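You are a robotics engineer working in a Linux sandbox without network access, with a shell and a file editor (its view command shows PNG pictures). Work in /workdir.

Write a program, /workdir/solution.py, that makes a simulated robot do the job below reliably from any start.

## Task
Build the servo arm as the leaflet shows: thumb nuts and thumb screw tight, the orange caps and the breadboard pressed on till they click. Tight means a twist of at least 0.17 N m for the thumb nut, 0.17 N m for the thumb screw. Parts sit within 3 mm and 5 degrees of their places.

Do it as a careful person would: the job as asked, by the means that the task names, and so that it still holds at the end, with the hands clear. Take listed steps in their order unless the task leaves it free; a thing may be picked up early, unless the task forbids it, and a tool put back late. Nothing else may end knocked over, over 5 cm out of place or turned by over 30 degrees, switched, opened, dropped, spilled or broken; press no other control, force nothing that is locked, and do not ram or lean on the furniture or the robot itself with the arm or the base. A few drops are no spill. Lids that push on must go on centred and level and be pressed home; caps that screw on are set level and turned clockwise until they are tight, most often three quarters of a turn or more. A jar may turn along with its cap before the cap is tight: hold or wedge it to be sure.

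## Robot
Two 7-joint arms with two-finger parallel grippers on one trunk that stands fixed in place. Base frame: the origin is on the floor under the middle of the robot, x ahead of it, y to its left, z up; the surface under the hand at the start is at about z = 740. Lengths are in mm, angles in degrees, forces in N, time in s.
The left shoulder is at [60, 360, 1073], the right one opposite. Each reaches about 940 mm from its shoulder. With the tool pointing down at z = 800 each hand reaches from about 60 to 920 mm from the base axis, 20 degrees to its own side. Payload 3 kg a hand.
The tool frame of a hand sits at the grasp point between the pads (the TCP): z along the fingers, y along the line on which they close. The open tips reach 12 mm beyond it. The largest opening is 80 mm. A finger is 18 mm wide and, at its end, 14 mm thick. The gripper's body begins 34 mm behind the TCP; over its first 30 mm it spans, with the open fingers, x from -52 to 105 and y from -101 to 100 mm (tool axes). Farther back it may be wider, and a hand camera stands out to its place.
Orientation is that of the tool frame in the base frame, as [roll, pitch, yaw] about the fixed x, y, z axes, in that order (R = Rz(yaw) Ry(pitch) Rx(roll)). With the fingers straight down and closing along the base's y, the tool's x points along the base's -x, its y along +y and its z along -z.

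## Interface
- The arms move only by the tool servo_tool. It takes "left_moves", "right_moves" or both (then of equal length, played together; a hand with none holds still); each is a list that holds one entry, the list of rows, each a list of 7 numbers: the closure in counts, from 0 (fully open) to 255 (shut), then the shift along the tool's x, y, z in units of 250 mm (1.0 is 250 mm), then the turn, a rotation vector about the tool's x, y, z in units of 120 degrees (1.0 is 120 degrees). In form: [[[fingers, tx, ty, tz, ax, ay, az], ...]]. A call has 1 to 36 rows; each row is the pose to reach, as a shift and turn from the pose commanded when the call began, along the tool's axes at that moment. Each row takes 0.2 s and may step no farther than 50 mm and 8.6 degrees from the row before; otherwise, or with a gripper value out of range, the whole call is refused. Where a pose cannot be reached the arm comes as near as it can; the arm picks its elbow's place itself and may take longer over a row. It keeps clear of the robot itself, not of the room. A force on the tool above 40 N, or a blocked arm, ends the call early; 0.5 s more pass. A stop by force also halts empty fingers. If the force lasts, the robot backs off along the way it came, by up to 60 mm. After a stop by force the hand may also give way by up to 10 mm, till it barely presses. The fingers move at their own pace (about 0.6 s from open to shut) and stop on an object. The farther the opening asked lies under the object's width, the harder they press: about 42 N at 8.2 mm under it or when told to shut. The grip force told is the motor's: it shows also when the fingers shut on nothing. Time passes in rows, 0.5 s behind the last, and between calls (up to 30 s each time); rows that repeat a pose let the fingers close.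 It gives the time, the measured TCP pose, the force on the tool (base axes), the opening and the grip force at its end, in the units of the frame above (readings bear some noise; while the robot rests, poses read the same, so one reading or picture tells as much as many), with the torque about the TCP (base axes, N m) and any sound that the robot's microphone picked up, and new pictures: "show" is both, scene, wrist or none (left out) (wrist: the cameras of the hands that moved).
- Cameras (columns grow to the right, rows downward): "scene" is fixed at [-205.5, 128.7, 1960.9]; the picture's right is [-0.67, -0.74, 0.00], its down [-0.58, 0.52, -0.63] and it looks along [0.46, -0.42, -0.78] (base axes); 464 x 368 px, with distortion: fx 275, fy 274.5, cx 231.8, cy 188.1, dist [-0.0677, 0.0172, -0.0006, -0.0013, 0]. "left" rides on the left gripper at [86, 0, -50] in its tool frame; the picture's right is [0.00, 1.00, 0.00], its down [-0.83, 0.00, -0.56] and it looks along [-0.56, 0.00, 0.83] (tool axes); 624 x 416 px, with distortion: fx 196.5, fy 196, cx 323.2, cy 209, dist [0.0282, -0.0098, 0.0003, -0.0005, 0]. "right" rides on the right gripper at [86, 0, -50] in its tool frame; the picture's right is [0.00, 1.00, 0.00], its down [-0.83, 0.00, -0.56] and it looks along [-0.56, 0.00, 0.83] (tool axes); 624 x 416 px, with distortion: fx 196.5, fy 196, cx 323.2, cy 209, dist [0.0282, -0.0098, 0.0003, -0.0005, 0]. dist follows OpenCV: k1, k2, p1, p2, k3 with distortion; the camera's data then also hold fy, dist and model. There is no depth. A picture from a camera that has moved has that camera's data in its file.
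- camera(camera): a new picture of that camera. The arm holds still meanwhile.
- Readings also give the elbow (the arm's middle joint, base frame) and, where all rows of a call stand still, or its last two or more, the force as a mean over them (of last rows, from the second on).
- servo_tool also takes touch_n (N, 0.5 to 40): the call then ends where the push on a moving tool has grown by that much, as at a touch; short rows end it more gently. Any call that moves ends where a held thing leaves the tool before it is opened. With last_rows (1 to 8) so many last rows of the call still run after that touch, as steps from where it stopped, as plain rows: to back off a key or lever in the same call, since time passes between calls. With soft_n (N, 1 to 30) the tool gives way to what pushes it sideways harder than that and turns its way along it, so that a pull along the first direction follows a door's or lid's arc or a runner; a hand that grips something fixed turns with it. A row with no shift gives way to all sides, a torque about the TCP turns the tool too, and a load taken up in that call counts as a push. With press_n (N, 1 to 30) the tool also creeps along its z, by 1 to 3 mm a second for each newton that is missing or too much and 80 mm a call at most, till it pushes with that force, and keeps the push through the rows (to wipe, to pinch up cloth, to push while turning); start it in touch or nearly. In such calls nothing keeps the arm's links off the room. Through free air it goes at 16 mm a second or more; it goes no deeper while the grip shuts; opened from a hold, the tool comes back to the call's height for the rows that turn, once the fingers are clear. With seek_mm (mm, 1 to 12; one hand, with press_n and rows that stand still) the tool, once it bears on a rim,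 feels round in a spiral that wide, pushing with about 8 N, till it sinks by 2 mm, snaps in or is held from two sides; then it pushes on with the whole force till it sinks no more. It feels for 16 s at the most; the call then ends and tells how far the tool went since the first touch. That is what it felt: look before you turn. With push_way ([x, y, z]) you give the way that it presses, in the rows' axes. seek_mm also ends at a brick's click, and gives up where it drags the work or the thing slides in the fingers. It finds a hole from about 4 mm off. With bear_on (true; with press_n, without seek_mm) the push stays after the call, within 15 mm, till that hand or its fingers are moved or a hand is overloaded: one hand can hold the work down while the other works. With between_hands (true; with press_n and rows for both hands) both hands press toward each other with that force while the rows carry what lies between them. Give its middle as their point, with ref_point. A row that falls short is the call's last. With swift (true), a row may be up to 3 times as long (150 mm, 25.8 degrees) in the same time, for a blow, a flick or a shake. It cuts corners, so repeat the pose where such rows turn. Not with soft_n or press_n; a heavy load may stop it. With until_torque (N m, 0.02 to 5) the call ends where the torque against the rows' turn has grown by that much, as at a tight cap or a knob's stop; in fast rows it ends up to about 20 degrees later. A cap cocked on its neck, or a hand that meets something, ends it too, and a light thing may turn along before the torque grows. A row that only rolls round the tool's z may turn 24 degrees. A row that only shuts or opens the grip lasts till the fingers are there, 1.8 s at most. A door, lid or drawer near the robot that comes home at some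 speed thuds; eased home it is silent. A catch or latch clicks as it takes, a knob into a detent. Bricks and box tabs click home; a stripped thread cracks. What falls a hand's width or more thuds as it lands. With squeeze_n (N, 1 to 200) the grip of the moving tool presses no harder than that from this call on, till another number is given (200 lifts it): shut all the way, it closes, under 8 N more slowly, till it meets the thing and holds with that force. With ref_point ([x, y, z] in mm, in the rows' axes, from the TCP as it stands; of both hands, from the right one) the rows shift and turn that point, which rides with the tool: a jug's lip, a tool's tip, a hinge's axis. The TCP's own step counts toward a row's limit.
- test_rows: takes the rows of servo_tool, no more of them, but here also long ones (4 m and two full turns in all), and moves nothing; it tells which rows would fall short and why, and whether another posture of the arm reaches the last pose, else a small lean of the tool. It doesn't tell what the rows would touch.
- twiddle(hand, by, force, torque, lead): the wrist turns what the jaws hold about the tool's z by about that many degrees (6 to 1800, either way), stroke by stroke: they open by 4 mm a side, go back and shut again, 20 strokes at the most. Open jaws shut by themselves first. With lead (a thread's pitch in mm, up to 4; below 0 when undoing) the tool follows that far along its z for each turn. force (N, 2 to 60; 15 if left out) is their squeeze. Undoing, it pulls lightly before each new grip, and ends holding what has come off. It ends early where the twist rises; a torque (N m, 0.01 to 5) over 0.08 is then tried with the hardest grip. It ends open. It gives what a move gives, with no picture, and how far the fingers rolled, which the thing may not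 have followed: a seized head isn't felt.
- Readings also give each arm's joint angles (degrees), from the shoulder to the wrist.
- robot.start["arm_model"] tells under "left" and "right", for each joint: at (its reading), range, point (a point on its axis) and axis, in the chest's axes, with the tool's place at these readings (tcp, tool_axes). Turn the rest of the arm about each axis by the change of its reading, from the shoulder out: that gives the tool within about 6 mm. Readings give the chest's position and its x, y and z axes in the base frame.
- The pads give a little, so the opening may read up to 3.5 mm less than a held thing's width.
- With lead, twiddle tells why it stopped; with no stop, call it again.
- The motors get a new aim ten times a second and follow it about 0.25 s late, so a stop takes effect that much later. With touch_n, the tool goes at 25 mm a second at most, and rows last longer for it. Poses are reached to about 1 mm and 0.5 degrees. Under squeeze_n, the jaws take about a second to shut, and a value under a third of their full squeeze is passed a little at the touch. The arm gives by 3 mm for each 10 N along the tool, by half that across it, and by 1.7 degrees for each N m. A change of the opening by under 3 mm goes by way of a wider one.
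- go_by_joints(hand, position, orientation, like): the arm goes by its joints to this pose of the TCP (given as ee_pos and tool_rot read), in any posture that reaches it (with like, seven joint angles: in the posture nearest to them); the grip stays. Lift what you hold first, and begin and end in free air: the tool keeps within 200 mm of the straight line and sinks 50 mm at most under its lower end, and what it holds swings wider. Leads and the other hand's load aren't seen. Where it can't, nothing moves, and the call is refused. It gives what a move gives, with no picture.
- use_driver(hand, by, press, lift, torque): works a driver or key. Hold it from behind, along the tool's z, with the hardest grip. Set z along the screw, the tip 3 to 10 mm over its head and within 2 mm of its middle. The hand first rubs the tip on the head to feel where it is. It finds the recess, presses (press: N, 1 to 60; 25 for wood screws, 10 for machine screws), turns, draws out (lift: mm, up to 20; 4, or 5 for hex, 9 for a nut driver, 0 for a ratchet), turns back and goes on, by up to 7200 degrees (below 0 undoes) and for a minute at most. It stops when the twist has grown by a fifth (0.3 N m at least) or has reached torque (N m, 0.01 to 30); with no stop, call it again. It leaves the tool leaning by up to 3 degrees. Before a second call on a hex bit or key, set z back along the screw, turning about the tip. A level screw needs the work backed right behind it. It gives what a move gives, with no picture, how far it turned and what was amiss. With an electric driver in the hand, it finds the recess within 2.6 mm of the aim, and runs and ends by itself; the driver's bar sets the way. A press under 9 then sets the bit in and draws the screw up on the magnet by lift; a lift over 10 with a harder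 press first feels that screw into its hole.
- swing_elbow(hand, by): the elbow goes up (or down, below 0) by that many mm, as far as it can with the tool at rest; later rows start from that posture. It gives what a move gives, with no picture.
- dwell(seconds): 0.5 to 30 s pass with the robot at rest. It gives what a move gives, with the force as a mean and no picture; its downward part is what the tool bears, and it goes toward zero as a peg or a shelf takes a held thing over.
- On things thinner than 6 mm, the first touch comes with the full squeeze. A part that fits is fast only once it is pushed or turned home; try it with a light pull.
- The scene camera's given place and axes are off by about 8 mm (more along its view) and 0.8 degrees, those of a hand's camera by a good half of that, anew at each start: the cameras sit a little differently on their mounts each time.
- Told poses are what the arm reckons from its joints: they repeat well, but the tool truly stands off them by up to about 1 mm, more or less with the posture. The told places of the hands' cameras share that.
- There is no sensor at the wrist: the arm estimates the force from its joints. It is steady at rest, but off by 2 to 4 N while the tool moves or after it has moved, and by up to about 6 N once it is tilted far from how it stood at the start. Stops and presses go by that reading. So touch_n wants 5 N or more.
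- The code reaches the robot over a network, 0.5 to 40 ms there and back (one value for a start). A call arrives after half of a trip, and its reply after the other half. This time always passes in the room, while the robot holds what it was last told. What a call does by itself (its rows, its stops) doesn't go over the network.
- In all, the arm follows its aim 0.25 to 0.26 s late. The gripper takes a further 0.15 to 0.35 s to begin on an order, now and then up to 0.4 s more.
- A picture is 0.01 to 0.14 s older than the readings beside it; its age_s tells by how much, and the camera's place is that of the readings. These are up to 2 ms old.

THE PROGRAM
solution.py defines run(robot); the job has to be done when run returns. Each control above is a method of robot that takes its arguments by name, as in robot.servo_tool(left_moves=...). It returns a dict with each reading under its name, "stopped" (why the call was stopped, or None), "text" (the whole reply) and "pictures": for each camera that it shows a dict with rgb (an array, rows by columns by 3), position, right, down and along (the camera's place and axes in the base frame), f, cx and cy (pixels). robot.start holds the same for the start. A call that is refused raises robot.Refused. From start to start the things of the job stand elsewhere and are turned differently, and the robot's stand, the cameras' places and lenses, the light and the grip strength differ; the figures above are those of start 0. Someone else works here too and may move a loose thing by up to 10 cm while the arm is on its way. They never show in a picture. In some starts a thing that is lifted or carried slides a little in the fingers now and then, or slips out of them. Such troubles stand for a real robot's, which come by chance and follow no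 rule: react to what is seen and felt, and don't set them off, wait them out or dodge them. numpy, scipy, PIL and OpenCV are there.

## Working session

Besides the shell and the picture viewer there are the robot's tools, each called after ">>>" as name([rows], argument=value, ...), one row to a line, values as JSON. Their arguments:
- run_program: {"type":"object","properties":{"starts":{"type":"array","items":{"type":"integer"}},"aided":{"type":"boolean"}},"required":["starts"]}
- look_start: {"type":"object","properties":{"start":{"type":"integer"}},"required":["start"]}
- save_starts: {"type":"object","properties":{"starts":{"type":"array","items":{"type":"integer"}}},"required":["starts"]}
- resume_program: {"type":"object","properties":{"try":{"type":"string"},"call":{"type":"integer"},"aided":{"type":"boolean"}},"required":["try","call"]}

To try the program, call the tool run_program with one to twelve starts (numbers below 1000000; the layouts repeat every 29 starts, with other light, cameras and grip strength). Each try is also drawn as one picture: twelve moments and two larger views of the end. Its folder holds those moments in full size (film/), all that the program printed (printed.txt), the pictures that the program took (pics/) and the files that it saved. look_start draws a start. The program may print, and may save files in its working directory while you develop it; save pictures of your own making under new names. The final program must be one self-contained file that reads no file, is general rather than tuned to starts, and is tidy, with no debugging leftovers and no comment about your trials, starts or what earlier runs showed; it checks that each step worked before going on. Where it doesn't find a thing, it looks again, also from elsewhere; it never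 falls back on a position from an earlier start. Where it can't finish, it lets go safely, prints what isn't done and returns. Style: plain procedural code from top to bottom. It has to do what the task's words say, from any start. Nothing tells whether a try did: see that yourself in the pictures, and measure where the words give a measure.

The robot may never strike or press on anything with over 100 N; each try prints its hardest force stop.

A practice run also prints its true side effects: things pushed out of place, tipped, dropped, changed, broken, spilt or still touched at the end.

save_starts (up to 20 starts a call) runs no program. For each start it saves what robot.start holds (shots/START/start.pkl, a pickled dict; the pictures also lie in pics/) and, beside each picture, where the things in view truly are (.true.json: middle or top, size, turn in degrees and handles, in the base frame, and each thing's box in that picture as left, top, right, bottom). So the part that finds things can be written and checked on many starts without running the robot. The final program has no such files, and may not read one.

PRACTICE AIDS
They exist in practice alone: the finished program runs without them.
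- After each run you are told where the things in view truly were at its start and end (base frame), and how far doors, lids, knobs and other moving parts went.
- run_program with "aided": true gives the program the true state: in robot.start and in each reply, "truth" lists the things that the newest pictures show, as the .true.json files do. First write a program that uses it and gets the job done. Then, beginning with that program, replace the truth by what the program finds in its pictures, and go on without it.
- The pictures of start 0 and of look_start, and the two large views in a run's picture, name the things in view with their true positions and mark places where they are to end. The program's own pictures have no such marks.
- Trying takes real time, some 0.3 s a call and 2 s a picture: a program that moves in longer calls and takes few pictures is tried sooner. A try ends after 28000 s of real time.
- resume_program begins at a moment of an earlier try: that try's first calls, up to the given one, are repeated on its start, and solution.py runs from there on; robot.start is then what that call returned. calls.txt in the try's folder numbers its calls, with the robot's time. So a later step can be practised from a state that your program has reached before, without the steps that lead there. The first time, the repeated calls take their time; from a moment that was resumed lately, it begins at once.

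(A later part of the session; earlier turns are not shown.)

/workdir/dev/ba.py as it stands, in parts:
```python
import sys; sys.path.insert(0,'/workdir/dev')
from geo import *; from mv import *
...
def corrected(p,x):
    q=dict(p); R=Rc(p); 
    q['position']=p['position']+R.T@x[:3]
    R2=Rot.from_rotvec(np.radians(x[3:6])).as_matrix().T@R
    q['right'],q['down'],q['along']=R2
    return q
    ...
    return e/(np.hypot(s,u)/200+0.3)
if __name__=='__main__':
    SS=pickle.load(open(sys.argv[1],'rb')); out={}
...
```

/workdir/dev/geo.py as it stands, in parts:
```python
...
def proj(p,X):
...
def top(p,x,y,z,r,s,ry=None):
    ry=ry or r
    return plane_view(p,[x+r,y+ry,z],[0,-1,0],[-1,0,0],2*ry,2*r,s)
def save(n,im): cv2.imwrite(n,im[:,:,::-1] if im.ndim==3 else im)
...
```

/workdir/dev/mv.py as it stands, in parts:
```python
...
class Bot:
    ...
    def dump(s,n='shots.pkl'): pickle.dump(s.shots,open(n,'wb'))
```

```bash
cd /workdir && cat > dev/g6.py <<'E'
import sys; sys.path.insert(0,'/workdir/dev')
from ba import *
SS=pickle.load(open('/workdir/runs/006_start0/shots.pkl','rb')); HE=pickle.load(open('/workdir/runs/006_start0/shots_he.pkl','rb'))
DZ={'left':15.1,'right':-4.5}
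S=[]
for p in SS:
    q=corrected(p,HE[p['cam']]); q['position']=q['position']-p['R'][:,2]*DZ[p['cam']]; S.append(q)
by={p['tag']:p for p in S}
def grid(tag,x,y,z,rx,ry,s,gain=1.0,step=5):
    im=top(by[tag],x,y,z,rx,s,ry); im=np.clip(255*(im/255.*gain)**0.7,0,255).astype(np.uint8).copy()
    for u in range(-int(ry//step)*step,int(ry)+1,step):
        for v in range(-int(rx//step)*step,int(rx)+1,step):
            c=(int((u+ry)*s),int((rx-v)*s)); cv2.circle(im,c,1 if (u or v) else 3,(0,255,0) if (u%10 or v%10) else (255,0,255),-1)
        if u%10==0: cv2.putText(im,str(u),(int((u+ry)*s)-8,12),0,0.4,(255,255,0))
    for v in range(-int(rx//10)*10,int(rx)+1,10): cv2.putText(im,str(v),(0,int((rx-v)*s)+4),0,0.4,(255,255,0))
    return im
if __name__=='__main__':
    for h in ('left','right'):
        q=[p for p in S if p['cam']==h][0]; print(q['R'].T@(q['position']-q['tcp']))
    a=grid('fingR_top',767,-270,755,22,55,10); b=grid('fingL_top',828,-270,755,22,55,10); c=grid('boomR_top',620,-99,761,26,55,10,2)
    save('view/m.png',np.vstack([a,b,c]))
E
python3 dev/g6.py
```

```text
[ 85.45  -0.77 -55.87]
[ 81.99   2.77 -50.  ]
```

View /workdir/view/m.png

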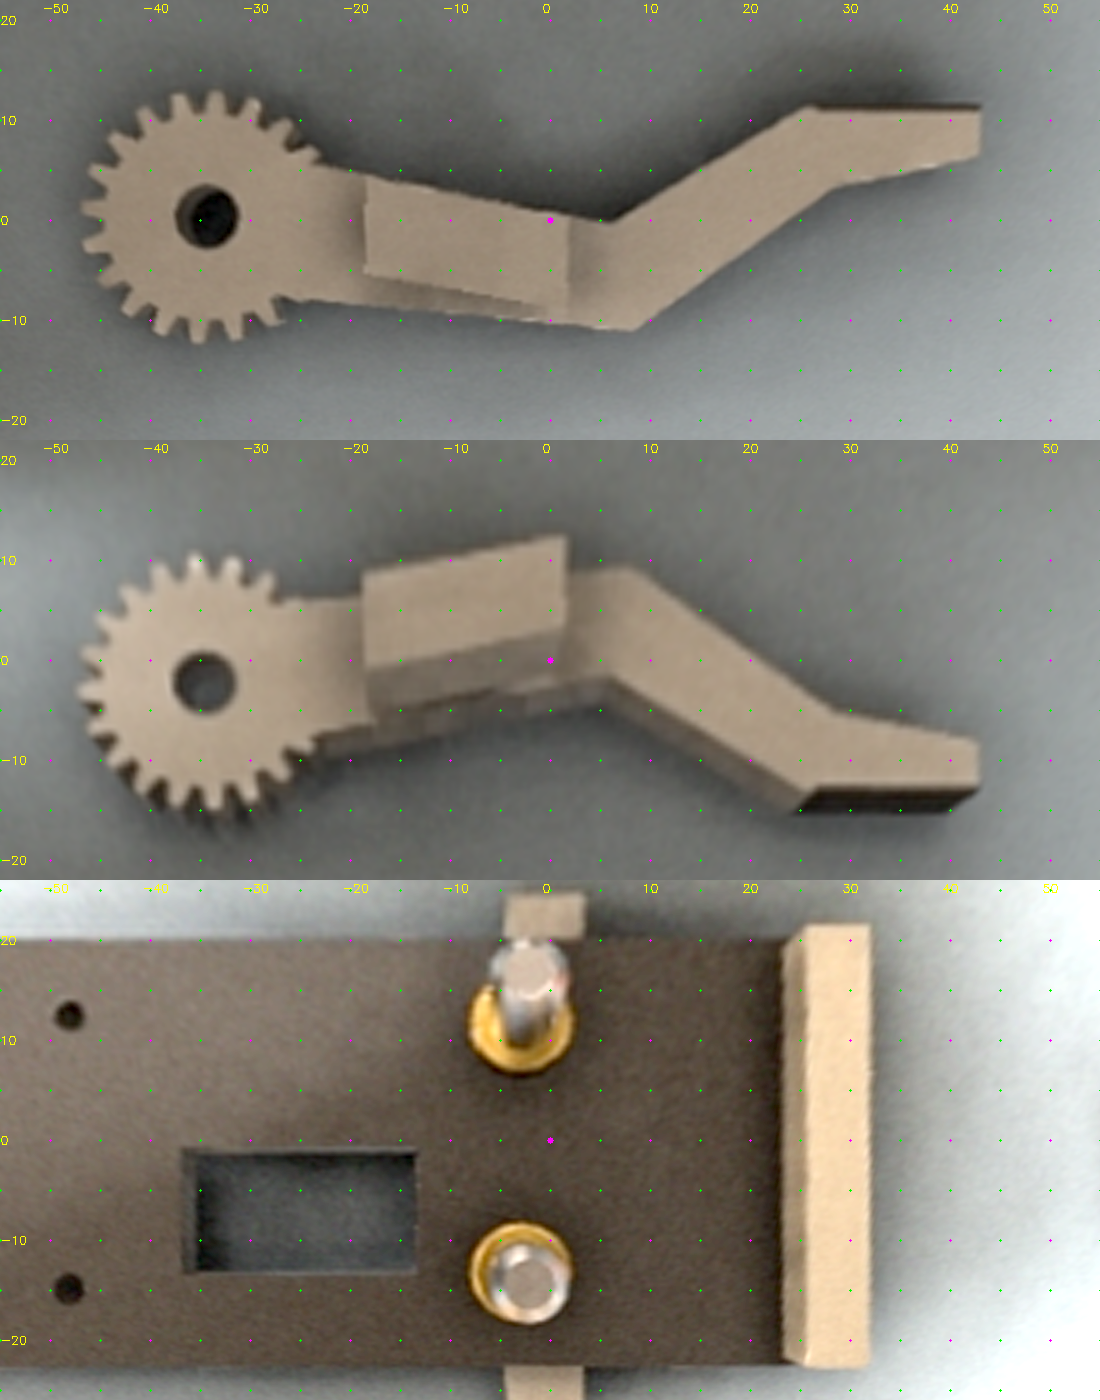

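```bash
cd /workdir && cat > dev/gfit.py <<'E'
import sys; sys.path.insert(0,'/workdir/dev')
from g6 import *
import scipy.sparse as sp, scipy.sparse.linalg as spl
from scipy.ndimage import map_coordinates
def ring(r,x=0,y=0,n=36):
    a=np.arange(n)*2*np.pi/n; return np.c_[x+r*np.cos(a),y+r*np.sin(a)]
def oblong(l,w,x=0,y=0,r=0,r2=None):
    r2=r if r2 is None else r2; out=[]
    for k,(sx,sy,q) in enumerate(((1,1,r2),(-1,1,r),(-1,-1,r),(1,-1,r2))):
        a=np.radians(90*k+(np.linspace(0,90,7) if q else np.array([45.])))
        out.append(np.c_[x+sx*(l/2-q)+q*np.cos(a),y+sy*(w/2-q)+q*np.sin(a)])
    return np.vstack(out)
def gear(n,r0,r1,w0,w1,ph,x=0,y=0,ks=None):
    out=[]
    for k in (ks if ks is not None else range(n)):
        for r,w in ((r0,-w0),(r1,-w1),(r1,w1),(r0,w0)):
            a=np.radians(ph+k*360/n)+w/2/r; out.append((x+r*np.cos(a),y+r*np.sin(a)))
    return np.array(out)
def solid(o,z0,z1,holes=(),use='tbv'): return dict(o=np.array(o,float),z0=z0,z1=z1,holes=holes,use=use)
def along(o,step=1.3):
    d=np.roll(o,-1,0)-o; L=np.linalg.norm(d,axis=1); n=np.maximum(1,np.round(L/step+0.013)).astype(int)
    i=np.repeat(np.arange(len(o)),n); f=np.concatenate([(np.arange(k)+.5)/k for k in n])
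    return o[i]+d[i]*f[:,None],d[i]/L[i,None]
def edges(model):
    rows=[]
    for k,s in enumerate(model):
        def add(p,z,t,kind,n1=None,n2=None):
            n=len(p); nn=np.c_[t[:,1],-t[:,0]]
            rows.append(np.c_[p,np.zeros(n)+z,t if t.shape[1]==3 else np.c_[t,np.zeros(n)],np.full(n,kind),np.full(n,k),nn if n1 is None else n1,nn if n2 is None else n2])
        p,t=along(s['o'])
        if 't' in s['use']: add(p,s['z1'],t,0)
        if 'b' in s['use']: add(p,s['z0'],t,1)
        for h in s['holes']:
            p,t=along(h); add(p,s['z1'],-t,0)
        if 'v' in s['use']:
            o=s['o']; d=np.roll(o,-1,0)-o; d/=np.linalg.norm(d,axis=1,keepdims=True); n2=np.c_[d[:,1],-d[:,0]]; n1=np.roll(n2,1,0)
            m=max(1,int(round((s['z1']-s['z0'])/1.8+0.013)))
            for f in (np.arange(m)+.5)/m: add(o,s['z0']+f*(s['z1']-s['z0']),np.tile([0,0,1.],(len(o),1)),2,n1,n2)
    return np.vstack(rows)
def blocked(s,P,eye):
    h=cv2.convexHull(s['o'].astype(np.float32))[:,0].astype(float); d=np.roll(h,-1,0)-h; n=np.c_[d[:,1],-d[:,0]]; n/=np.linalg.norm(n,axis=1,keepdims=True)+1e-9
    N=np.vstack([np.c_[n,np.zeros(len(n))],[0,0,1],[0,0,-1]]); c=np.r_[(n*h).sum(1),s['z1'],-s['z0']]-0.1
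    a=P@N.T-c; b=(eye-P)@N.T; t=-a/np.where(abs(b)<1e-9,1e-9,b)
    return np.where(b<0,t,0).max(1).clip(0)<np.where(b>=0,t,1).min(1).clip(None,1)
def visible(model,E,eye):
    v=eye[:2]-E[:,:2]; f1=(v*E[:,8:10]).sum(1)>0; f2=(v*E[:,10:12]).sum(1)>0
    ok=(E[:,6]==0)|((E[:,6]==1)&f1)|((E[:,6]==2)&(f1!=f2))
    for k,s in enumerate(model):
        i=np.flatnonzero(ok&(E[:,7]!=k))
        if len(i): ok[i[blocked(s,E[i,:3],eye)]]=False
    return ok
class P(dict):
    def __init__(s): s.sig={}; s.v0={}; s.used=set()
    def __call__(s,n,v,sig=1.5):
        n=s.pre+'.'+n
        if n not in s: s[n]=v; s.sig[n]=sig; s.v0[n]=v
        s.used.add(n); return s[n]
exec(open('/workdir/dev/gmodels.py').read())
g=P()
def build(n):
    kind,x,y,z,yaw=INST[n]; g.pre=kind; m=MOD[kind](g); g.pre='@'+n
    T=np.eye(4); T[:3,:3]=Rot.from_euler('z',g('yaw',yaw,0.3 if kind not in ROUND else 1e-3),degrees=True).as_matrix(); T[:3,3]=g('x',x,2),g('y',y,2),g('z',z,0.02)
    return m,T
def wpts(n):
    m,T=build(n); E=edges(m); return E[:,:3]@T[:3,:3].T+T[:3,3]
def search(im,uv,nr,w):
    o=np.arange(-w-1,w+1.01,0.5); t=np.c_[-nr[:,1],nr[:,0]]
    pr=0
    for a in (-0.7,0.7):
        q=(uv[:,None]+o[None,:,None]*nr[:,None]+a*t[:,None]).astype(np.float32)
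        pr=pr+cv2.remap(im,q[...,0],q[...,1],cv2.INTER_CUBIC)/2
    gr=np.linalg.norm(pr[:,2:]-pr[:,:-2],axis=2); o=o[1:-1]
    pk=(gr[:,1:-1]>=gr[:,2:])&(gr[:,1:-1]>gr[:,:-2]); sc=pk*np.sqrt(gr[:,1:-1])*np.exp(-.5*(o[1:-1]/(w*.6))**2)
    k=sc.argmax(1)+1; i=np.arange(len(uv)); a,b,c=gr[i,k-1],gr[i,k],gr[i,k+1]
    return o[k]+0.25*(a-c)/np.minimum(a-2*b+c,-1e-6),b*(sc.max(1)>0)
if __name__=='__main__':
    IM=[cv2.GaussianBlur(p['rgb'].astype(np.float32),(0,0),0.6) for p in S]
    for n in INST: build(n)
    names=list(g); ix={n:i for i,n in enumerate(names)}; NG=len(names)
    he={'left':np.zeros(6),'right':np.zeros(6)}; C=np.zeros((len(S),6))
    def camq(i):
        return corrected(corrected(S[i],he[S[i]['cam']]),C[i])
    for it,w in enumerate([5,5,4,4,3,3,2.5,2.5,2,2,1.5,1.5,1.5]):
        rows=[];cols=[];vals=[];r=[];n0=0;dbg={}
        for n in INST:
            g.used=set(); m,T=build(n); used=sorted(g.used); E=edges(m); W=wpts(n); Tn=E[:,3:6]@T[:3,:3].T; D=[]
            for u in used:
                g[u]+=1e-6; D.append((wpts(n)-W)/1e-6); g[u]-=1e-6
            D=np.array(D)
            for i in range(len(S)):
                q=camq(i)
                if np.linalg.norm(q['position']-T[:3,3])>(300 if n=='base' else 190): continue
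                uv=proj(q,W); ok=(uv[:,0]>8)&(uv[:,0]<616)&(uv[:,1]>8)&(uv[:,1]<400)&(np.linalg.norm(W-q['position'],axis=1)<200)
                ok[ok]=MASK[uv[ok,1].astype(int),uv[ok,0].astype(int)]>0
                if ok.sum()<10: continue
                ok&=visible(m,E,T[:3,:3].T@(q['position']-T[:3,3])); k=np.flatnonzero(ok)
                if len(k)<10: continue
                uv=uv[k]; t=proj(q,W[k]+Tn[k]*.01)-uv; tl=np.linalg.norm(t,axis=1); t/=tl[:,None]; nr=np.c_[t[:,1],-t[:,0]]
                d,st=search(IM[i],uv,nr,w)
                wt=np.sqrt(np.clip((st-3)/15,0,1)/(1+(d/(w*.25))**2)*np.clip(tl*100/1.5,0,1))/1.0
                dbg.setdefault(i,[]).append((uv,nr,d,wt))
                G=np.stack([((proj(q,W[k]+e*.01)-uv)*nr).sum(1)/.01 for e in np.eye(3)],1)
                Jg=np.einsum('pnk,nk->np',D[:,k],G); Gc=G@Rc(q).T; Xc=(W[k]-q['position'])@Rc(q).T
                Jc=np.c_[-Gc,np.radians(1)*np.cross(Gc,Xc)]
                J=np.c_[Jg,Jc,Jc]*wt[:,None]
                cc=np.r_[[ix[u] for u in used],NG+6*(q['cam']=='right')+np.arange(6),NG+12+6*i+np.arange(6)]
                rows.append(np.repeat(n0+np.arange(len(k)),len(cc))); cols.append(np.tile(cc,len(k))); vals.append(J.ravel()); r.append(d*wt); n0+=len(k)
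        NP=NG+12+6*len(S); J=sp.csr_matrix((np.concatenate(vals),(np.concatenate(rows),np.concatenate(cols))),shape=(n0,NP)); r=np.concatenate(r)
        sig=np.r_[[g.sig[n] if (it>1 or n[0]=='@') else 0.05 for n in names],np.tile([3,3,3,.5,.5,.5],2),np.tile([.4,.4,.4,.07,.07,.07],len(S))]
        cur=np.r_[[g[n]-g.v0[n] for n in names],he['left'],he['right'],C.ravel()]
        A=(J.T@J).toarray()/4+np.diag(sig**-2.); x=np.linalg.solve(A,J.T@r/4-cur/sig**2)
        for n in names: g[n]+=x[ix[n]]
        he['left']+=x[NG:NG+6]; he['right']+=x[NG+6:NG+12]; C+=x[NG+12:].reshape(-1,6)
        print(it,n0,np.sqrt((r**2).mean()),he,C.std(0),flush=True)
    pre=None
    for n in names:
        a,b=n.split('.')
        if a!=pre: print('\n'+a+':',end=' '); pre=a
        print(f'{b}={g[n]:.2f}',end=' ')
    Q=[camq(i) for i in range(len(S))]
    pickle.dump((Q,dbg,dict(g),he,C),open('/workdir/dev/gfit.pkl','wb'))
E
cat > dev/gmodels.py <<'E'
def m_base(g):
    t=g('t',6,3); o=oblong(g('l',330,.3),g('w',104,.3),0,0,g('r1',4,2),g('r2',42,5))
    m=[solid(o,0,t,use='tb')]
    for n,u,r,h in (('peg',-130,5,58),('s1',-65,3,50),('s2',19,3,50),('pin',110,4,24)):
        u=g(n+'u',u,2); h=g(n+'h',h,2); rr=g(n+'r',r,.5)
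        m+=[solid(ring(rr,u),t if n[0]=='p' else h-12,h-1,use='v'),solid(ring(g(n+'rt',r-1,.5),u),h-1,h,use='t')]
    return m
def m_cw(g): return [solid(ring(g('r',28,.3)),1,g('h1',19),use='tv'),solid(ring(26),19,g('h',20,.3),[ring(g('hole',6))],use='')]
def m_sleeve(g): return [solid(ring(g('r',7.8)),0,g('h',24,.3),[ring(g('hole',3.4))],use='tv')]
def m_post(g): return [solid(ring(g('r',8)),0,g('h',52),use='tv')]
def m_plate(g,t):
    u=g('hu',42); r=g('hr',3.4)
    return [solid(oblong(g('l',108,.3),g('w',36,.3),r=g('r',5)),0,g('t',t,.3),[ring(r,u),ring(r,-u),oblong(g('wl',41),g('ww',21),g('wu',0))],use='t')]
def m_pan(g):
    h=g('h',37); u=g('su',10); w=g('w',20); s=g('s',8); e=g('e',29.5); hu=g('hu',24); hv=g('hv',5); hr=g('hr',2)
    return [solid(oblong(g('l',40),w),0,h),solid(oblong(g('el',54,.3),g('ew',19)),e-2.5,e,[ring(hr,a*hu,b*hv) for a in(-1,1) for b in(-1,1)],use='t'),solid(oblong(s,s,u),h+1,g('sh',44,.3),[ring(g('shr',2),u)],use='tv')]
def m_nut(g): return [solid(ring(g('r',12.1)),4,g('h',14,.3),[ring(g('hole',2.8))],use='tv')]
def m_screw(g): return [solid(ring(g('r',13.6)),20,g('h',30,3),use='tv')]
def m_cap(g): return [solid(ring(g('r',7)),0,g('h',12,3),use='tv')]
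def m_horn(g):
    h=g('h',12); u=g('pu',8); r=g('pr',2)
    return [solid(ring(g('r',16)),g('h0',6),h,[ring(g('hole',2.6))])]+[solid(ring(r,a*u,b*u,16),h,g('ph',16.5),use='tv') for a in(-1,1) for b in(-1,1)]
def m_boom(g):
    t=g('t',4); c=g('cu',-68); u=g('pu',8); r=g('pr',2.4); pu=g('pinu',52); pv=g('pinv',12); ch=g('ch',11); ph=g('ph',30,.5)
    H=[ring(g('cr',2.6),c)]+[ring(r,c+a*u,b*u) for a in(-1,1) for b in(-1,1)]+[oblong(g('wl',24),g('ww',13),g('wu',30),g('wv',-6))]
    H+=[ring(g('sr',1.5),g('s0',-39,3)+k*g('sd',15),b*g('sv',14),12) for k in range(4) for b in(-1,1)]
    m=[solid(oblong(g('l',174,.3),g('w',44,.3),r=g('r',8),r2=3),0,t,H,use='t'),solid(oblong(g('bl',6),g('bw',42),g('bu',83)),t,g('bh',11))]
    for b in(-1,1): m+=[solid(ring(g('colr',5),pu,b*pv),t,ch,use='t'),solid(ring(g('pinr',3),pu,b*pv),ch,ph-1,use='v'),solid(ring(g('pinrt',2),pu,b*pv),ph-1,ph,use='t')]
    return m
def m_cservo(g):
    h=g('h',22); u=g('su',5.5); e=g('e',18)
    return [solid(oblong(g('l',23),g('w',12.2)),0,h),solid(oblong(g('el',32,.3),g('ew',12)),e-2,e,use='t'),solid(gear(10,g('r0',4.6),g('r1',6.9),g('w0',1.8),g('w1',1.2),g('ph',0,10),u),h+1,g('gh',28.5),use='t'),solid(ring(g('scr',2),u),28.5,g('sch',29.5),use='t')]
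def m_finger(g,s):
    u,v=g('hu',-33.5),g('hv',1.3*s); t=g('t',6)
    pts=[(-22,-8),(9.5,-10.5),(29.5,4),(45.5,7.5),(45.5,12),(27,12),(7,0.5),(-22,6.5)]
    o=np.array([(g(f'a{k}',a,1),s*g(f'b{k}',b,1)) for k,(a,b) in enumerate(pts)])[::s]
    tab=np.array([(g(f'c{k}',a,1),s*g(f'd{k}',b,1)) for k,(a,b) in enumerate([(-17,-5),(2,-8),(2,0.5),(-17,3.5)])])[::s]
    return [solid(gear(20,g('r0',10.8),g('r1',13),g('w0',2.1),g('w1',1.2),g('ph',-4.5,5),u,v),0,t,[ring(g('hole',3.3),u,v)],use='t'),solid(o,0,t,use='t'),solid(tab,t,g('h',14,.3),use='t')]
def m_cover(g):
    v=g('hv',12); r=g('hr',3.4)
    return [solid(oblong(g('l',24,.3),g('w',46,.3),r=g('r',5)),0,g('t',4,.3),[ring(r,0,v),ring(r,0,-v)],use='t')]
def m_bread(g):
    h=g('h',17,3)
    return [solid(oblong(g('l',46),g('w',35)),g('h0',8,3),h),solid(oblong(g('cl',19),g('cw',7),g('cu',-8),g('cv',0)),h,g('ch',20,3),use='t'),solid(ring(g('kr',4),g('ku',15),g('kv',10.5)),h,g('kh',28),use='tv')]
MOD=dict(base=m_base,cw=m_cw,sleeve=m_sleeve,post=m_post,mount=lambda g:m_plate(g,5),clamp=lambda g:m_plate(g,8),pan=m_pan,nut=m_nut,screw=m_screw,cap=m_cap,horn=m_horn,boom=m_boom,cservo=m_cservo,fingR=lambda g:m_finger(g,1),fingL=lambda g:m_finger(g,-1),cover=m_cover,bread=m_bread)
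ROUND={'cw','sleeve','post','nut','screw','cap'}
INST=dict(base=('base',790,-25,749,-90),cw1=('cw',762,201,749,0),cw2=('cw',848,205,749,0),sl1=('sleeve',620,197,749,0),sl2=('sleeve',688,250,749,0),post=('post',765,267,749,0),mount=('mount',690,60,757,-90),clamp=('clamp',690,-80,757,-90),pan=('pan',689,175,749,-98),nut1=('nut',618,90,749,0),nut2=('nut',622,146,749,0),horn=('horn',620,-183,749,-70),boom=('boom',620,-44,757,-90),cservo=('cservo',687,-185,749,-80),fingR=('fingR',767,-270,749,-90),fingL=('fingL',828,-270,749,-90),cover=('cover',695,-303,757,-90),bread=('bread',625,261,749,-82),screw=('screw',620,-245,749,0),cap=('cap',685,-244,749,0))
E
cat > /tmp/a.py <<'E'
import sys; sys.path.insert(0,'dev')
from g6 import *
a=[grid('screw_top',620,-250,779,20,20,8),grid('cap_top',690,-245,761,20,20,8),grid('cservo_top',687,-185,777,20,20,8),grid('horn_top',620,-183,761,20,20,8)]
save('view/m.png',np.hstack(a))
E
python3 /tmp/a.py
```

```text
(no output)
```

View /workdir/view/m.png

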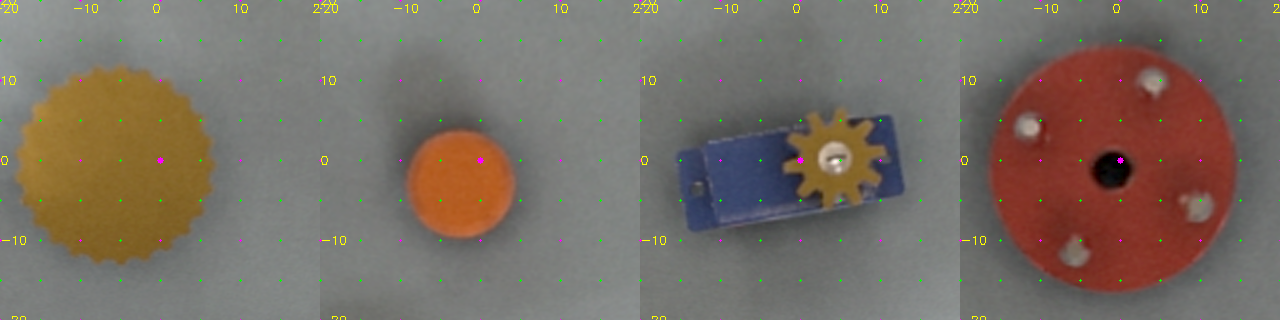

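```bash
cd /workdir && sed -i "s/screw=('screw',620,-245,749,0),cap=('cap',685,-244,749,0)/screw=('screw',620,-244,749,0),cap=('cap',688,-242,749,0)/; s/g('r',13.6)),20,g('h',30,3)/g('r',12.5)),20,g('h',28,3)/" dev/gmodels.py && sed -i "s/DZ={'left':15.1,'right':-4.5}/DZ={'left':16.5,'right':-2.5}/" dev/g6.py && time python3 dev/gfit.py
```

```text
0 80452 0.8159945459137167 {'left': array([ 0.38,  0.11, -0.82, -0.06, -0.09,  0.07]), 'right': array([ 0.06,  0.34, -0.09,  0.01, -0.08,  0.08])} [0.29 0.21 0.26 0.03 0.04 0.04]
1 80560 0.6970537733345489 {'left': array([ 0.37,  0.35, -1.28, -0.04, -0.05,  0.15]), 'right': array([ 0.07,  0.5 , -0.23, -0.  , -0.11,  0.11])} [0.39 0.31 0.34 0.04 0.05 0.05]
2 80708 0.5129737125288559 {'left': array([ 0.47,  0.31, -1.19, -0.08, -0.09,  0.17]), 'right': array([-0.05,  0.44, -0.15, -0.04, -0.06,  0.12])} [0.38 0.33 0.26 0.03 0.03 0.03]
3 79560 0.432830820642411 {'left': array([ 0.53,  0.35, -1.27, -0.07, -0.11,  0.17]), 'right': array([-0.1 ,  0.46, -0.21, -0.04, -0.05,  0.13])} [0.38 0.35 0.24 0.02 0.03 0.03]
4 79451 0.3317679026010489 {'left': array([ 0.55,  0.37, -1.32, -0.07, -0.11,  0.17]), 'right': array([-0.13,  0.48, -0.27, -0.05, -0.05,  0.13])} [0.38 0.35 0.23 0.02 0.02 0.03]
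5 79449 0.31707348056115303 {'left': array([ 0.55,  0.39, -1.34, -0.06, -0.11,  0.18]), 'right': array([-0.14,  0.5 , -0.3 , -0.05, -0.04,  0.13])} [0.38 0.35 0.23 0.02 0.02 0.02]
6 79517 0.27210218339171194 {'left': array([ 0.54,  0.41, -1.37, -0.06, -0.1 ,  0.18]), 'right': array([-0.14,  0.52, -0.32, -0.05, -0.04,  0.13])} [0.38 0.35 0.22 0.02 0.02 0.02]
7 80084 0.26635440792235604 {'left': array([ 0.53,  0.41, -1.37, -0.06, -0.1 ,  0.19]), 'right': array([-0.15,  0.52, -0.33, -0.05, -0.04,  0.13])} [0.38 0.34 0.22 0.02 0.02 0.02]
8 80305 0.2294333569358761 {'left': array([ 0.54,  0.42, -1.39, -0.07, -0.1 ,  0.19]), 'right': array([-0.15,  0.53, -0.35, -0.05, -0.04,  0.13])} [0.38 0.34 0.21 0.02 0.02 0.02]
9 80033 0.22726007027864742 {'left': array([ 0.53,  0.42, -1.4 , -0.07, -0.1 ,  0.19]), 'right': array([-0.15,  0.53, -0.36, -0.05, -0.04,  0.13])} [0.37 0.34 0.21 0.02 0.02 0.02]
10 80298 0.1863929136289383 {'left': array([ 0.54,  0.43, -1.43, -0.07, -0.11,  0.19]), 'right': array([-0.15,  0.54, -0.38, -0.05, -0.04,  0.13])} [0.37 0.33 0.21 0.02 0.02 0.02]
11 80120 0.18549290992498071 {'left': array([ 0.53,  0.43, -1.44, -0.07, -0.11,  0.2 ]), 'right': array([-0.15,  0.54, -0.39, -0.05, -0.04,  0.13])} [0.37 0.33 0.2  0.02 0.02 0.02]
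12 80111 0.18498371799185917 {'left': array([ 0.53,  0.43, -1.45, -0.08, -0.11,  0.2 ]), 'right': array([-0.15,  0.55, -0.4 , -0.05, -0.04,  0.13])} [0.37 0.33 0.2  0.02 0.02 0.02]

base: t=8.41 l=329.08 w=103.83 r1=5.98 r2=40.41 pegu=-129.77 pegh=58.77 pegr=5.04 pegrt=3.81 s1u=-63.77 s1h=51.62 s1r=2.68 s1rt=1.49 s2u=19.85 s2h=50.75 s2r=2.22 s2rt=1.51 pinu=111.43 pinh=25.19 pinr=3.95 pinrt=3.45 
@base: yaw=-90.18 x=789.84 y=-25.56 z=749.01 
cw: r=27.28 h1=18.66 h=19.82 hole=6.41 
@cw1: yaw=0.00 x=762.52 y=199.97 z=749.00 
@cw2: yaw=-0.00 x=848.42 y=203.72 z=749.00 
sleeve: r=7.91 h=23.45 hole=3.36 
@sl1: yaw=-0.00 x=620.75 y=196.32 z=749.00 
@sl2: yaw=0.00 x=688.82 y=249.12 z=749.00 
post: r=8.00 h=51.65 
@post: yaw=-0.00 x=765.70 y=265.95 z=749.00 
mount: hu=41.88 hr=3.48 l=107.73 w=35.82 r=5.11 t=4.54 wl=40.92 ww=20.99 wu=0.05 
@mount: yaw=-90.17 x=690.16 y=59.49 z=757.00 
clamp: hu=41.92 hr=3.52 l=107.65 w=35.85 r=5.14 t=7.15 wl=40.95 ww=20.95 wu=-0.00 
@clamp: yaw=-90.16 x=689.74 y=-80.09 z=757.00 
pan: h=35.34 su=9.92 w=19.63 s=7.95 e=28.10 hu=24.01 hv=4.99 hr=1.97 l=39.41 el=53.84 ew=17.88 sh=43.64 shr=2.12 
@pan: yaw=-98.15 x=689.92 y=174.11 z=749.00 
nut: r=12.20 h=13.81 hole=3.09 
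@nut1: yaw=-0.00 x=618.36 y=89.59 z=749.00 
@nut2: yaw=-0.00 x=622.57 y=145.45 z=749.00 
horn: h=11.36 pu=7.99 pr=1.08 r=15.91 h0=7.00 hole=2.72 ph=16.65 
@horn: yaw=-70.06 x=619.71 y=-182.79 z=749.00 
boom: t=4.61 cu=-68.39 pu=7.99 pr=2.45 pinu=53.35 pinv=11.97 ch=11.81 ph=30.22 cr=2.63 wl=23.91 ww=12.87 wu=30.88 wv=-5.91 sr=1.55 s0=-40.45 sd=15.96 sv=13.96 l=172.97 w=43.75 r=7.51 bl=5.91 bw=41.82 bu=83.31 bh=12.16 colr=4.65 pinr=3.02 pinrt=2.00 
@boom: yaw=-90.12 x=619.93 y=-43.54 z=757.00 
cservo: h=21.33 su=5.45 e=18.03 l=22.40 w=11.69 el=31.94 ew=11.83 r0=4.51 r1=6.46 w0=1.84 w1=1.20 ph=-0.16 gh=29.19 scr=1.94 sch=29.94 
@cservo: yaw=-79.96 x=686.59 y=-184.46 z=749.00 
fingR: hu=-34.36 hv=1.24 t=5.62 a0=-21.67 b0=-7.65 a1=9.61 b1=-10.79 a2=30.14 b2=3.96 a3=45.43 b3=7.22 a4=45.46 b4=11.81 a5=26.96 b5=11.95 a6=7.47 b6=0.33 a7=-21.64 b7=6.31 c0=-17.44 d0=-4.81 c1=1.67 d1=-8.33 c2=1.69 d2=0.46 c3=-17.47 d3=4.34 r0=10.75 r1=13.04 w0=2.22 w1=1.26 ph=-4.52 hole=3.28 h=13.75 
@fingR: yaw=-90.08 x=766.05 y=-269.32 z=749.00 
fingL: hu=-33.41 hv=-1.04 t=5.61 a0=-21.78 b0=-7.62 a1=9.71 b1=-10.76 a2=29.99 b2=3.96 a3=45.43 b3=7.44 a4=45.47 b4=11.89 a5=26.93 b5=11.96 a6=7.51 b6=0.43 a7=-21.89 b7=6.39 c0=-17.52 d0=-4.87 c1=1.72 d1=-8.34 c2=1.71 d2=0.42 c3=-17.47 d3=4.16 r0=11.75 r1=11.98 w0=3.27 w1=2.63 ph=-2.84 hole=2.89 h=13.81 
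@fingL: yaw=-89.95 x=828.23 y=-269.46 z=749.00 
cover: hv=11.98 hr=3.51 l=23.93 w=45.92 r=5.03 t=3.66 
@cover: yaw=-90.13 x=694.36 y=-302.58 z=757.00 
bread: h=16.41 l=46.83 w=34.77 h0=8.75 cl=19.51 cw=6.99 cu=-7.68 cv=0.05 ch=19.39 kr=3.27 ku=14.99 kv=9.06 kh=28.68 
@bread: yaw=-82.13 x=625.88 y=260.26 z=749.00 
screw: r=12.54 h=31.07 
@screw: yaw=0.00 x=619.76 y=-244.61 z=749.00 
cap: r=6.98 h=10.22 
@cap: yaw=0.00 x=687.46 y=-242.73 z=749.00 
real	0m16.218s
user	0m15.711s
sys	0m0.678s
```

```bash
cd /workdir && cat > /tmp/a.py <<'E'
import sys; sys.path.insert(0,'dev')
from gfit import *
Q,dbg,G,he,C=pickle.load(open('dev/gfit.pkl','rb'))
for i in range(0,len(Q),4):
    print(f"{Q[i]['tag']:12s}",*[Rc(Q[k]).T@C[k,:3] for k in range(i,i+4)])
for h in ('left','right'):
    print(h,np.mean([Q[i]['R'].T@(corrected(S[i],he[h])['position']-Q[i]['tcp']) for i in range(len(Q)) if Q[i]['cam']==h],0))
def crop(tag,X,r=60,s=4):
    i=[k for k,p in enumerate(Q) if p['tag']==tag][0]; c=proj(Q[i],np.array(X,float)).astype(int)
    M=np.array([[-s,0,s*(c[0]+r)],[0,-s,s*(c[1]+r)]],float)
    im=cv2.warpAffine((255*(Q[i]['rgb']/255.)**.7).astype(np.uint8),M,(2*r*s,2*r*s),flags=cv2.INTER_CUBIC)
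    for uv,nr,d,wt in dbg[i]:
        for a,w in zip(uv@M[:,:2].T+M[:,2],wt): cv2.circle(im,(int(round(a[0])),int(round(a[1]))),1,(0,255,0) if w>.4 else (255,0,0),-1)
    return im
L=[crop('peg_obl',(790,105,780)),crop('stud1_obl',(790,40,780)),crop('stud2_y75',(790,-45,780)),crop('pan_obl',(689,175,775)),crop('fingL_top',(828,-250,755)),crop('boomR_y75',(620,-95,765))]
save('view/m.png',np.vstack([np.hstack(L[:3]),np.hstack(L[3:])]))
E
python3 /tmp/a.py
```

```text
cw_top       [-0.06 -0.32  0.42] [-0.09 -0.35  0.06] [-0.28 -0.11  0.15] [-0.02  0.28 -0.09]
post_top     [-0.15 -0.39  0.21] [ 0.05 -0.    0.02] [-0.24  0.02  0.07] [ 0.15  0.35 -0.06]
pan_top      [-0.34  0.32 -0.  ] [-0.16  0.02 -0.01] [-0.3   0.21 -0.04] [-0.3   0.79 -0.1 ]
sleeve_top   [0.03 0.23 0.21] [0.37 0.1  0.08] [-0.4   0.1   0.03] [0.06 0.49 0.28]
bread_top    [ 0.1  -0.05  0.17] [ 0.24  0.37 -0.03] [-0.24  0.07 -0.1 ] [ 0.15  0.69 -0.1 ]
nut_top      [-0.15  0.31 -0.06] [-0.25  0.31 -0.13] [-0.54  0.35 -0.25] [-0.03  0.98 -0.04]
mount_top    [-0.68  0.39 -0.18] [-0.16  0.25  0.14] [-0.82  0.36 -0.09] [-0.23  0.56  0.24]
peg_top      [-0.23  0.04 -0.05] [-0.03  0.05 -0.16] [-0.62  0.14 -0.16] [ 0.01  0.45 -0.05]
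stud1_top    [-0.5   0.08 -0.02] [-0.62  0.3  -0.41] [-0.74  0.24  0.13] [-0.52  0.79 -0.05]
clamp_top    [ 0.21 -0.42 -0.14] [ 0.2  -0.39 -0.22] [ 0.68 -0.04  0.43] [ 0.18 -0.33 -0.18]
stud2_top    [ 0.3  -0.   -0.13] [ 0.33 -0.4  -0.21] [ 0.6  -0.21  0.12] [ 0.21 -0.35 -0.18]
pin_top      [ 0.25 -0.01  0.09] [-0.1  -0.38 -0.01] [ 0.53 -0.12  0.31] [ 0.01 -0.47 -0.02]
boomL_top    [ 0.59 -0.45 -0.08] [0.73 0.26 0.2 ] [ 1.17 -0.21  0.25] [ 0.61 -0.46 -0.06]
boomR_top    [ 0.52 -0.82  0.15] [ 0.34  0.03 -0.03] [ 0.95 -0.04  0.07] [ 0.28 -0.45  0.04]
horn_top     [ 0.24 -0.53  0.04] [0.12 0.07 0.14] [ 0.48 -0.1   0.18] [-0.2  -0.35  0.02]
cservo_top   [-0.03 -0.31 -0.25] [ 0.32 -0.11 -0.16] [0.68 0.06 0.22] [ 0.22 -0.45 -0.05]
screw_top    [-0.04 -0.09 -0.21] [0.05 0.13 0.08] [ 0.32  0.28 -0.04] [-0.17 -0.02 -0.06]
cap_top      [-0.11 -0.12  0.04] [-0.18  0.21 -0.11] [0.17 0.08 0.07] [-0.01 -0.07 -0.09]
cover_top    [-0.21 -0.26  0.12] [-0.26 -0.02 -0.13] [-0.04  0.13  0.26] [-0.33 -0.07 -0.1 ]
fingR_top    [-0.64 -0.01 -0.05] [-0.29 -0.14 -0.16] [ 0.06 -0.12 -0.  ] [-0.43 -0.18 -0.14]
fingL_top    [-0.55 -0.23 -0.03] [-0.25 -0.35  0.03] [ 0.08 -0.04  0.16] [-0.15 -0.25 -0.13]
left [ 86.28   0.12 -58.65]
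right [ 81.63   2.62 -52.68]
```

View /workdir/view/m.png

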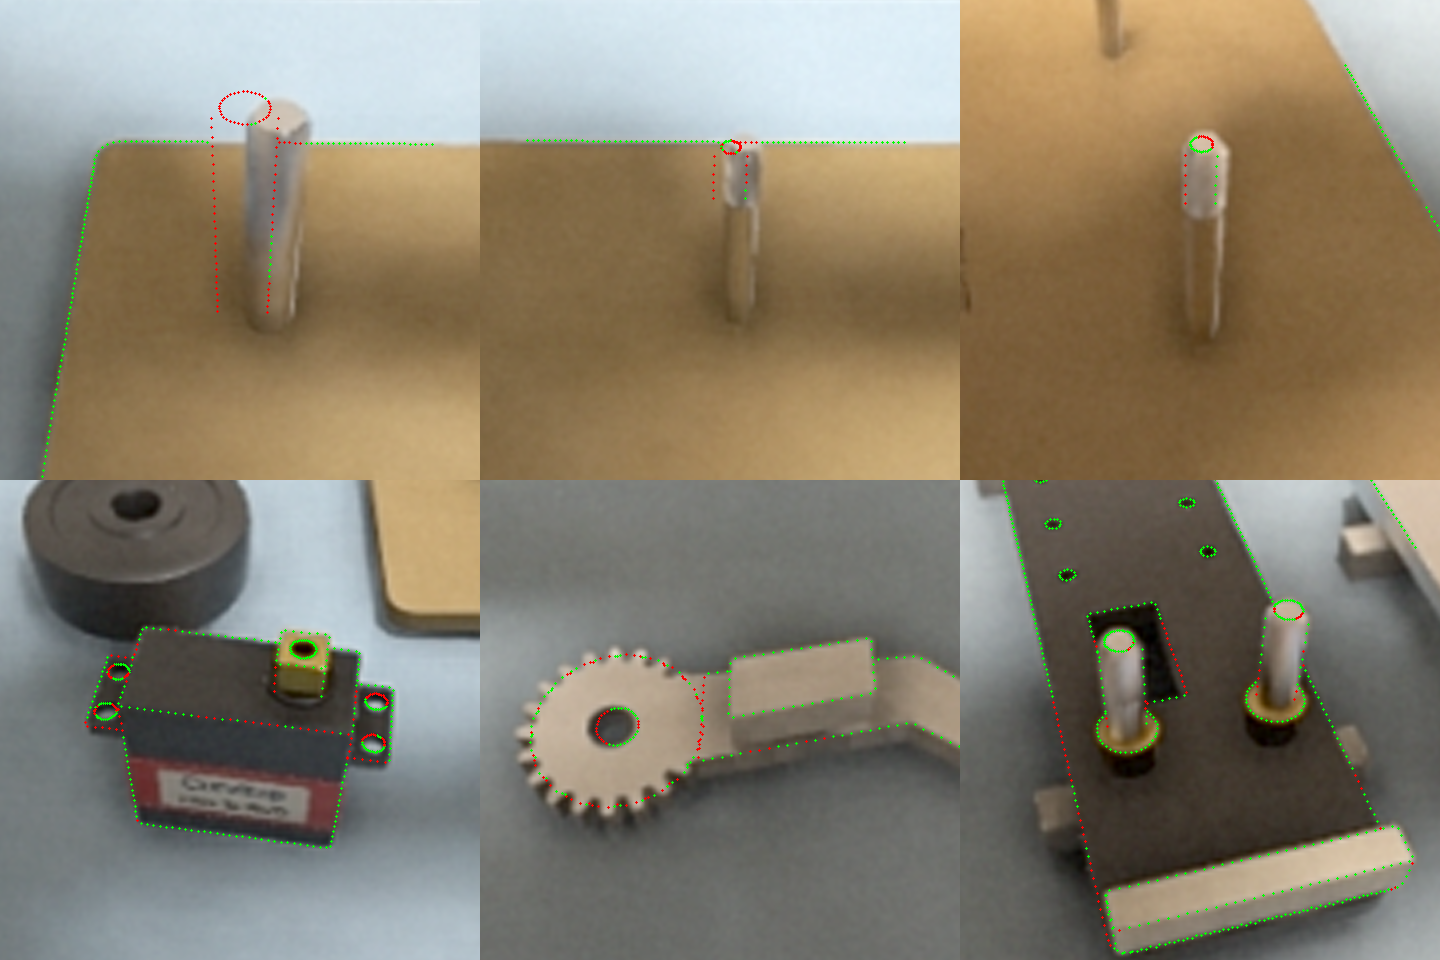

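```bash
cd /workdir && python3 - <<'E'
s=open('dev/gmodels.py').read()
s=s.replace("(('peg',-130,5,58),('s1',-65,3,50),('s2',19,3,50),('pin',110,4,24))","(('peg',-125,5,58),('s1',-62,3,53),('s2',22,3,53),('pin',112,4,25))").replace("g('t',6,3)","g('t',8.5,3)").replace("g('r1',4,2),g('r2',42,5)","g('r1',6,2),g('r2',40,5)")
s=s.replace("g('hu',-33.5),g('hv',1.3*s)","g('hu',-34.4),g('hv',1.2*s)").replace("g('ph',-4.5,5)","g('ph',-4.5,1)")
s=s.replace("g('ph',30,.5)","g('ph',30,.5)").replace("g('hu',42)","g('hu',42,.02)").replace("g('h',28,3)","g('h',31,3)").replace("g('h',12,3)","g('h',10.3,3)").replace("g('pr',2)","g('pr',1.8)").replace("g('h',37)","g('h',35.5)").replace("g('e',29.5)","g('e',28.3)")
open('dev/gmodels.py','w').write(s)
s=open('dev/gfit.py').read()
s=s.replace("g('z',z,0.02)","g('z',z,0.02 if z==749 else .5)").replace("[.4,.4,.4,.07,.07,.07]","[.8,.8,.5,.04,.04,.04]")
open('dev/gfit.py','w').write(s)
E
python3 dev/gfit.py | tail -n +13; sed -i "s/^for i in range(0,len(Q),4):/for i in []:/; s/crop('pan_obl',(689,175,775))/crop('pin_y75',(790,-135,765))/; s/crop('boomR_y75',(620,-95,765))/crop('horn_y75',(620,-183,760))/" /tmp/a.py; python3 /tmp/a.py
```

```text
12 80168 0.1821989830178985 {'left': array([ 0.59,  0.37, -1.45, -0.09, -0.1 ,  0.19]), 'right': array([-0.26,  0.54, -0.36, -0.05, -0.05,  0.14])} [0.48 0.45 0.25 0.   0.01 0.01]

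base: t=8.40 l=329.47 w=103.80 r1=6.01 r2=40.32 pegu=-124.81 pegh=57.64 pegr=4.95 pegrt=3.78 s1u=-61.92 s1h=52.70 s1r=2.95 s1rt=1.95 s2u=21.88 s2h=52.72 s2r=2.98 s2rt=1.97 pinu=111.92 pinh=25.23 pinr=3.96 pinrt=3.60 
@base: yaw=-90.16 x=789.88 y=-25.59 z=749.01 
cw: r=27.28 h1=18.66 h=19.82 hole=6.42 
@cw1: yaw=0.00 x=762.45 y=200.14 z=749.00 
@cw2: yaw=-0.00 x=848.35 y=203.93 z=749.00 
sleeve: r=7.90 h=23.42 hole=3.36 
@sl1: yaw=-0.00 x=620.67 y=196.49 z=749.00 
@sl2: yaw=0.00 x=688.73 y=249.31 z=749.00 
post: r=8.00 h=51.64 
@post: yaw=-0.00 x=765.60 y=266.14 z=749.00 
mount: hu=42.00 hr=3.49 l=107.85 w=35.86 r=5.10 t=4.85 wl=40.95 ww=21.02 wu=0.05 
@mount: yaw=-90.14 x=690.21 y=59.57 z=756.59 
clamp: hu=42.00 hr=3.52 l=107.75 w=35.85 r=5.10 t=7.75 wl=40.98 ww=20.97 wu=0.01 
@clamp: yaw=-90.16 x=689.83 y=-80.24 z=756.31 
pan: h=35.26 su=9.92 w=19.64 s=7.95 e=27.86 hu=23.87 hv=4.97 hr=1.85 l=39.46 el=53.92 ew=18.04 sh=43.55 shr=2.12 
@pan: yaw=-98.12 x=689.87 y=174.29 z=749.00 
nut: r=12.21 h=13.71 hole=3.09 
@nut1: yaw=-0.00 x=618.36 y=89.71 z=749.00 
@nut2: yaw=-0.00 x=622.53 y=145.62 z=749.00 
horn: h=11.34 pu=7.97 pr=1.06 r=15.91 h0=6.99 hole=2.72 ph=16.67 
@horn: yaw=-70.08 x=619.76 y=-182.99 z=749.00 
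boom: t=4.36 cu=-68.42 pu=7.99 pr=2.46 pinu=53.45 pinv=11.98 ch=11.56 ph=29.99 cr=2.64 wl=23.94 ww=12.88 wu=30.95 wv=-5.90 sr=1.55 s0=-40.45 sd=15.98 sv=13.98 l=173.07 w=43.79 r=7.52 bl=5.90 bw=41.85 bu=83.43 bh=11.92 colr=4.65 pinr=3.02 pinrt=2.00 
@boom: yaw=-90.11 x=619.99 y=-43.62 z=757.19 
cservo: h=21.29 su=5.46 e=17.98 l=22.41 w=11.70 el=31.94 ew=11.83 r0=4.51 r1=6.45 w0=1.84 w1=1.20 ph=-0.16 gh=29.14 scr=1.94 sch=29.89 
@cservo: yaw=-79.98 x=686.65 y=-184.68 z=749.00 
fingR: hu=-34.40 hv=1.25 t=5.56 a0=-21.68 b0=-7.65 a1=9.59 b1=-10.79 a2=30.12 b2=3.96 a3=45.39 b3=7.20 a4=45.44 b4=11.79 a5=26.94 b5=11.94 a6=7.45 b6=0.32 a7=-21.68 b7=6.31 c0=-17.47 d0=-4.81 c1=1.64 d1=-8.33 c2=1.66 d2=0.45 c3=-17.50 d3=4.34 r0=10.76 r1=13.04 w0=2.22 w1=1.27 ph=-4.53 hole=3.28 h=13.69 
@fingR: yaw=-90.09 x=766.06 y=-269.62 z=749.00 
fingL: hu=-34.34 hv=-0.95 t=5.52 a0=-21.75 b0=-7.64 a1=9.72 b1=-10.78 a2=29.99 b2=3.94 a3=45.45 b3=7.44 a4=45.48 b4=11.89 a5=26.94 b5=11.95 a6=7.53 b6=0.42 a7=-21.90 b7=6.39 c0=-17.53 d0=-4.86 c1=1.73 d1=-8.33 c2=1.73 d2=0.45 c3=-17.47 d3=4.17 r0=11.37 r1=10.86 w0=1.57 w1=0.74 ph=-4.66 hole=3.22 h=13.77 
@fingL: yaw=-89.97 x=828.25 y=-269.73 z=749.00 
cover: hv=11.98 hr=3.51 l=23.93 w=45.91 r=5.03 t=3.89 
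@cover: yaw=-90.14 x=694.37 y=-302.82 z=756.68 
bread: h=16.39 l=46.83 w=34.75 h0=8.76 cl=19.50 cw=6.99 cu=-7.66 cv=0.04 ch=19.40 kr=3.28 ku=15.00 kv=9.06 kh=28.67 
@bread: yaw=-82.12 x=625.79 y=260.45 z=749.00 
screw: r=12.26 h=32.66 
@screw: yaw=0.00 x=619.58 y=-244.78 z=749.00 
cap: r=6.97 h=10.16 
@cap: yaw=0.00 x=687.48 y=-242.95 z=749.00 left [ 86.33   0.17 -58.62]
right [ 81.61   2.51 -52.64]
```

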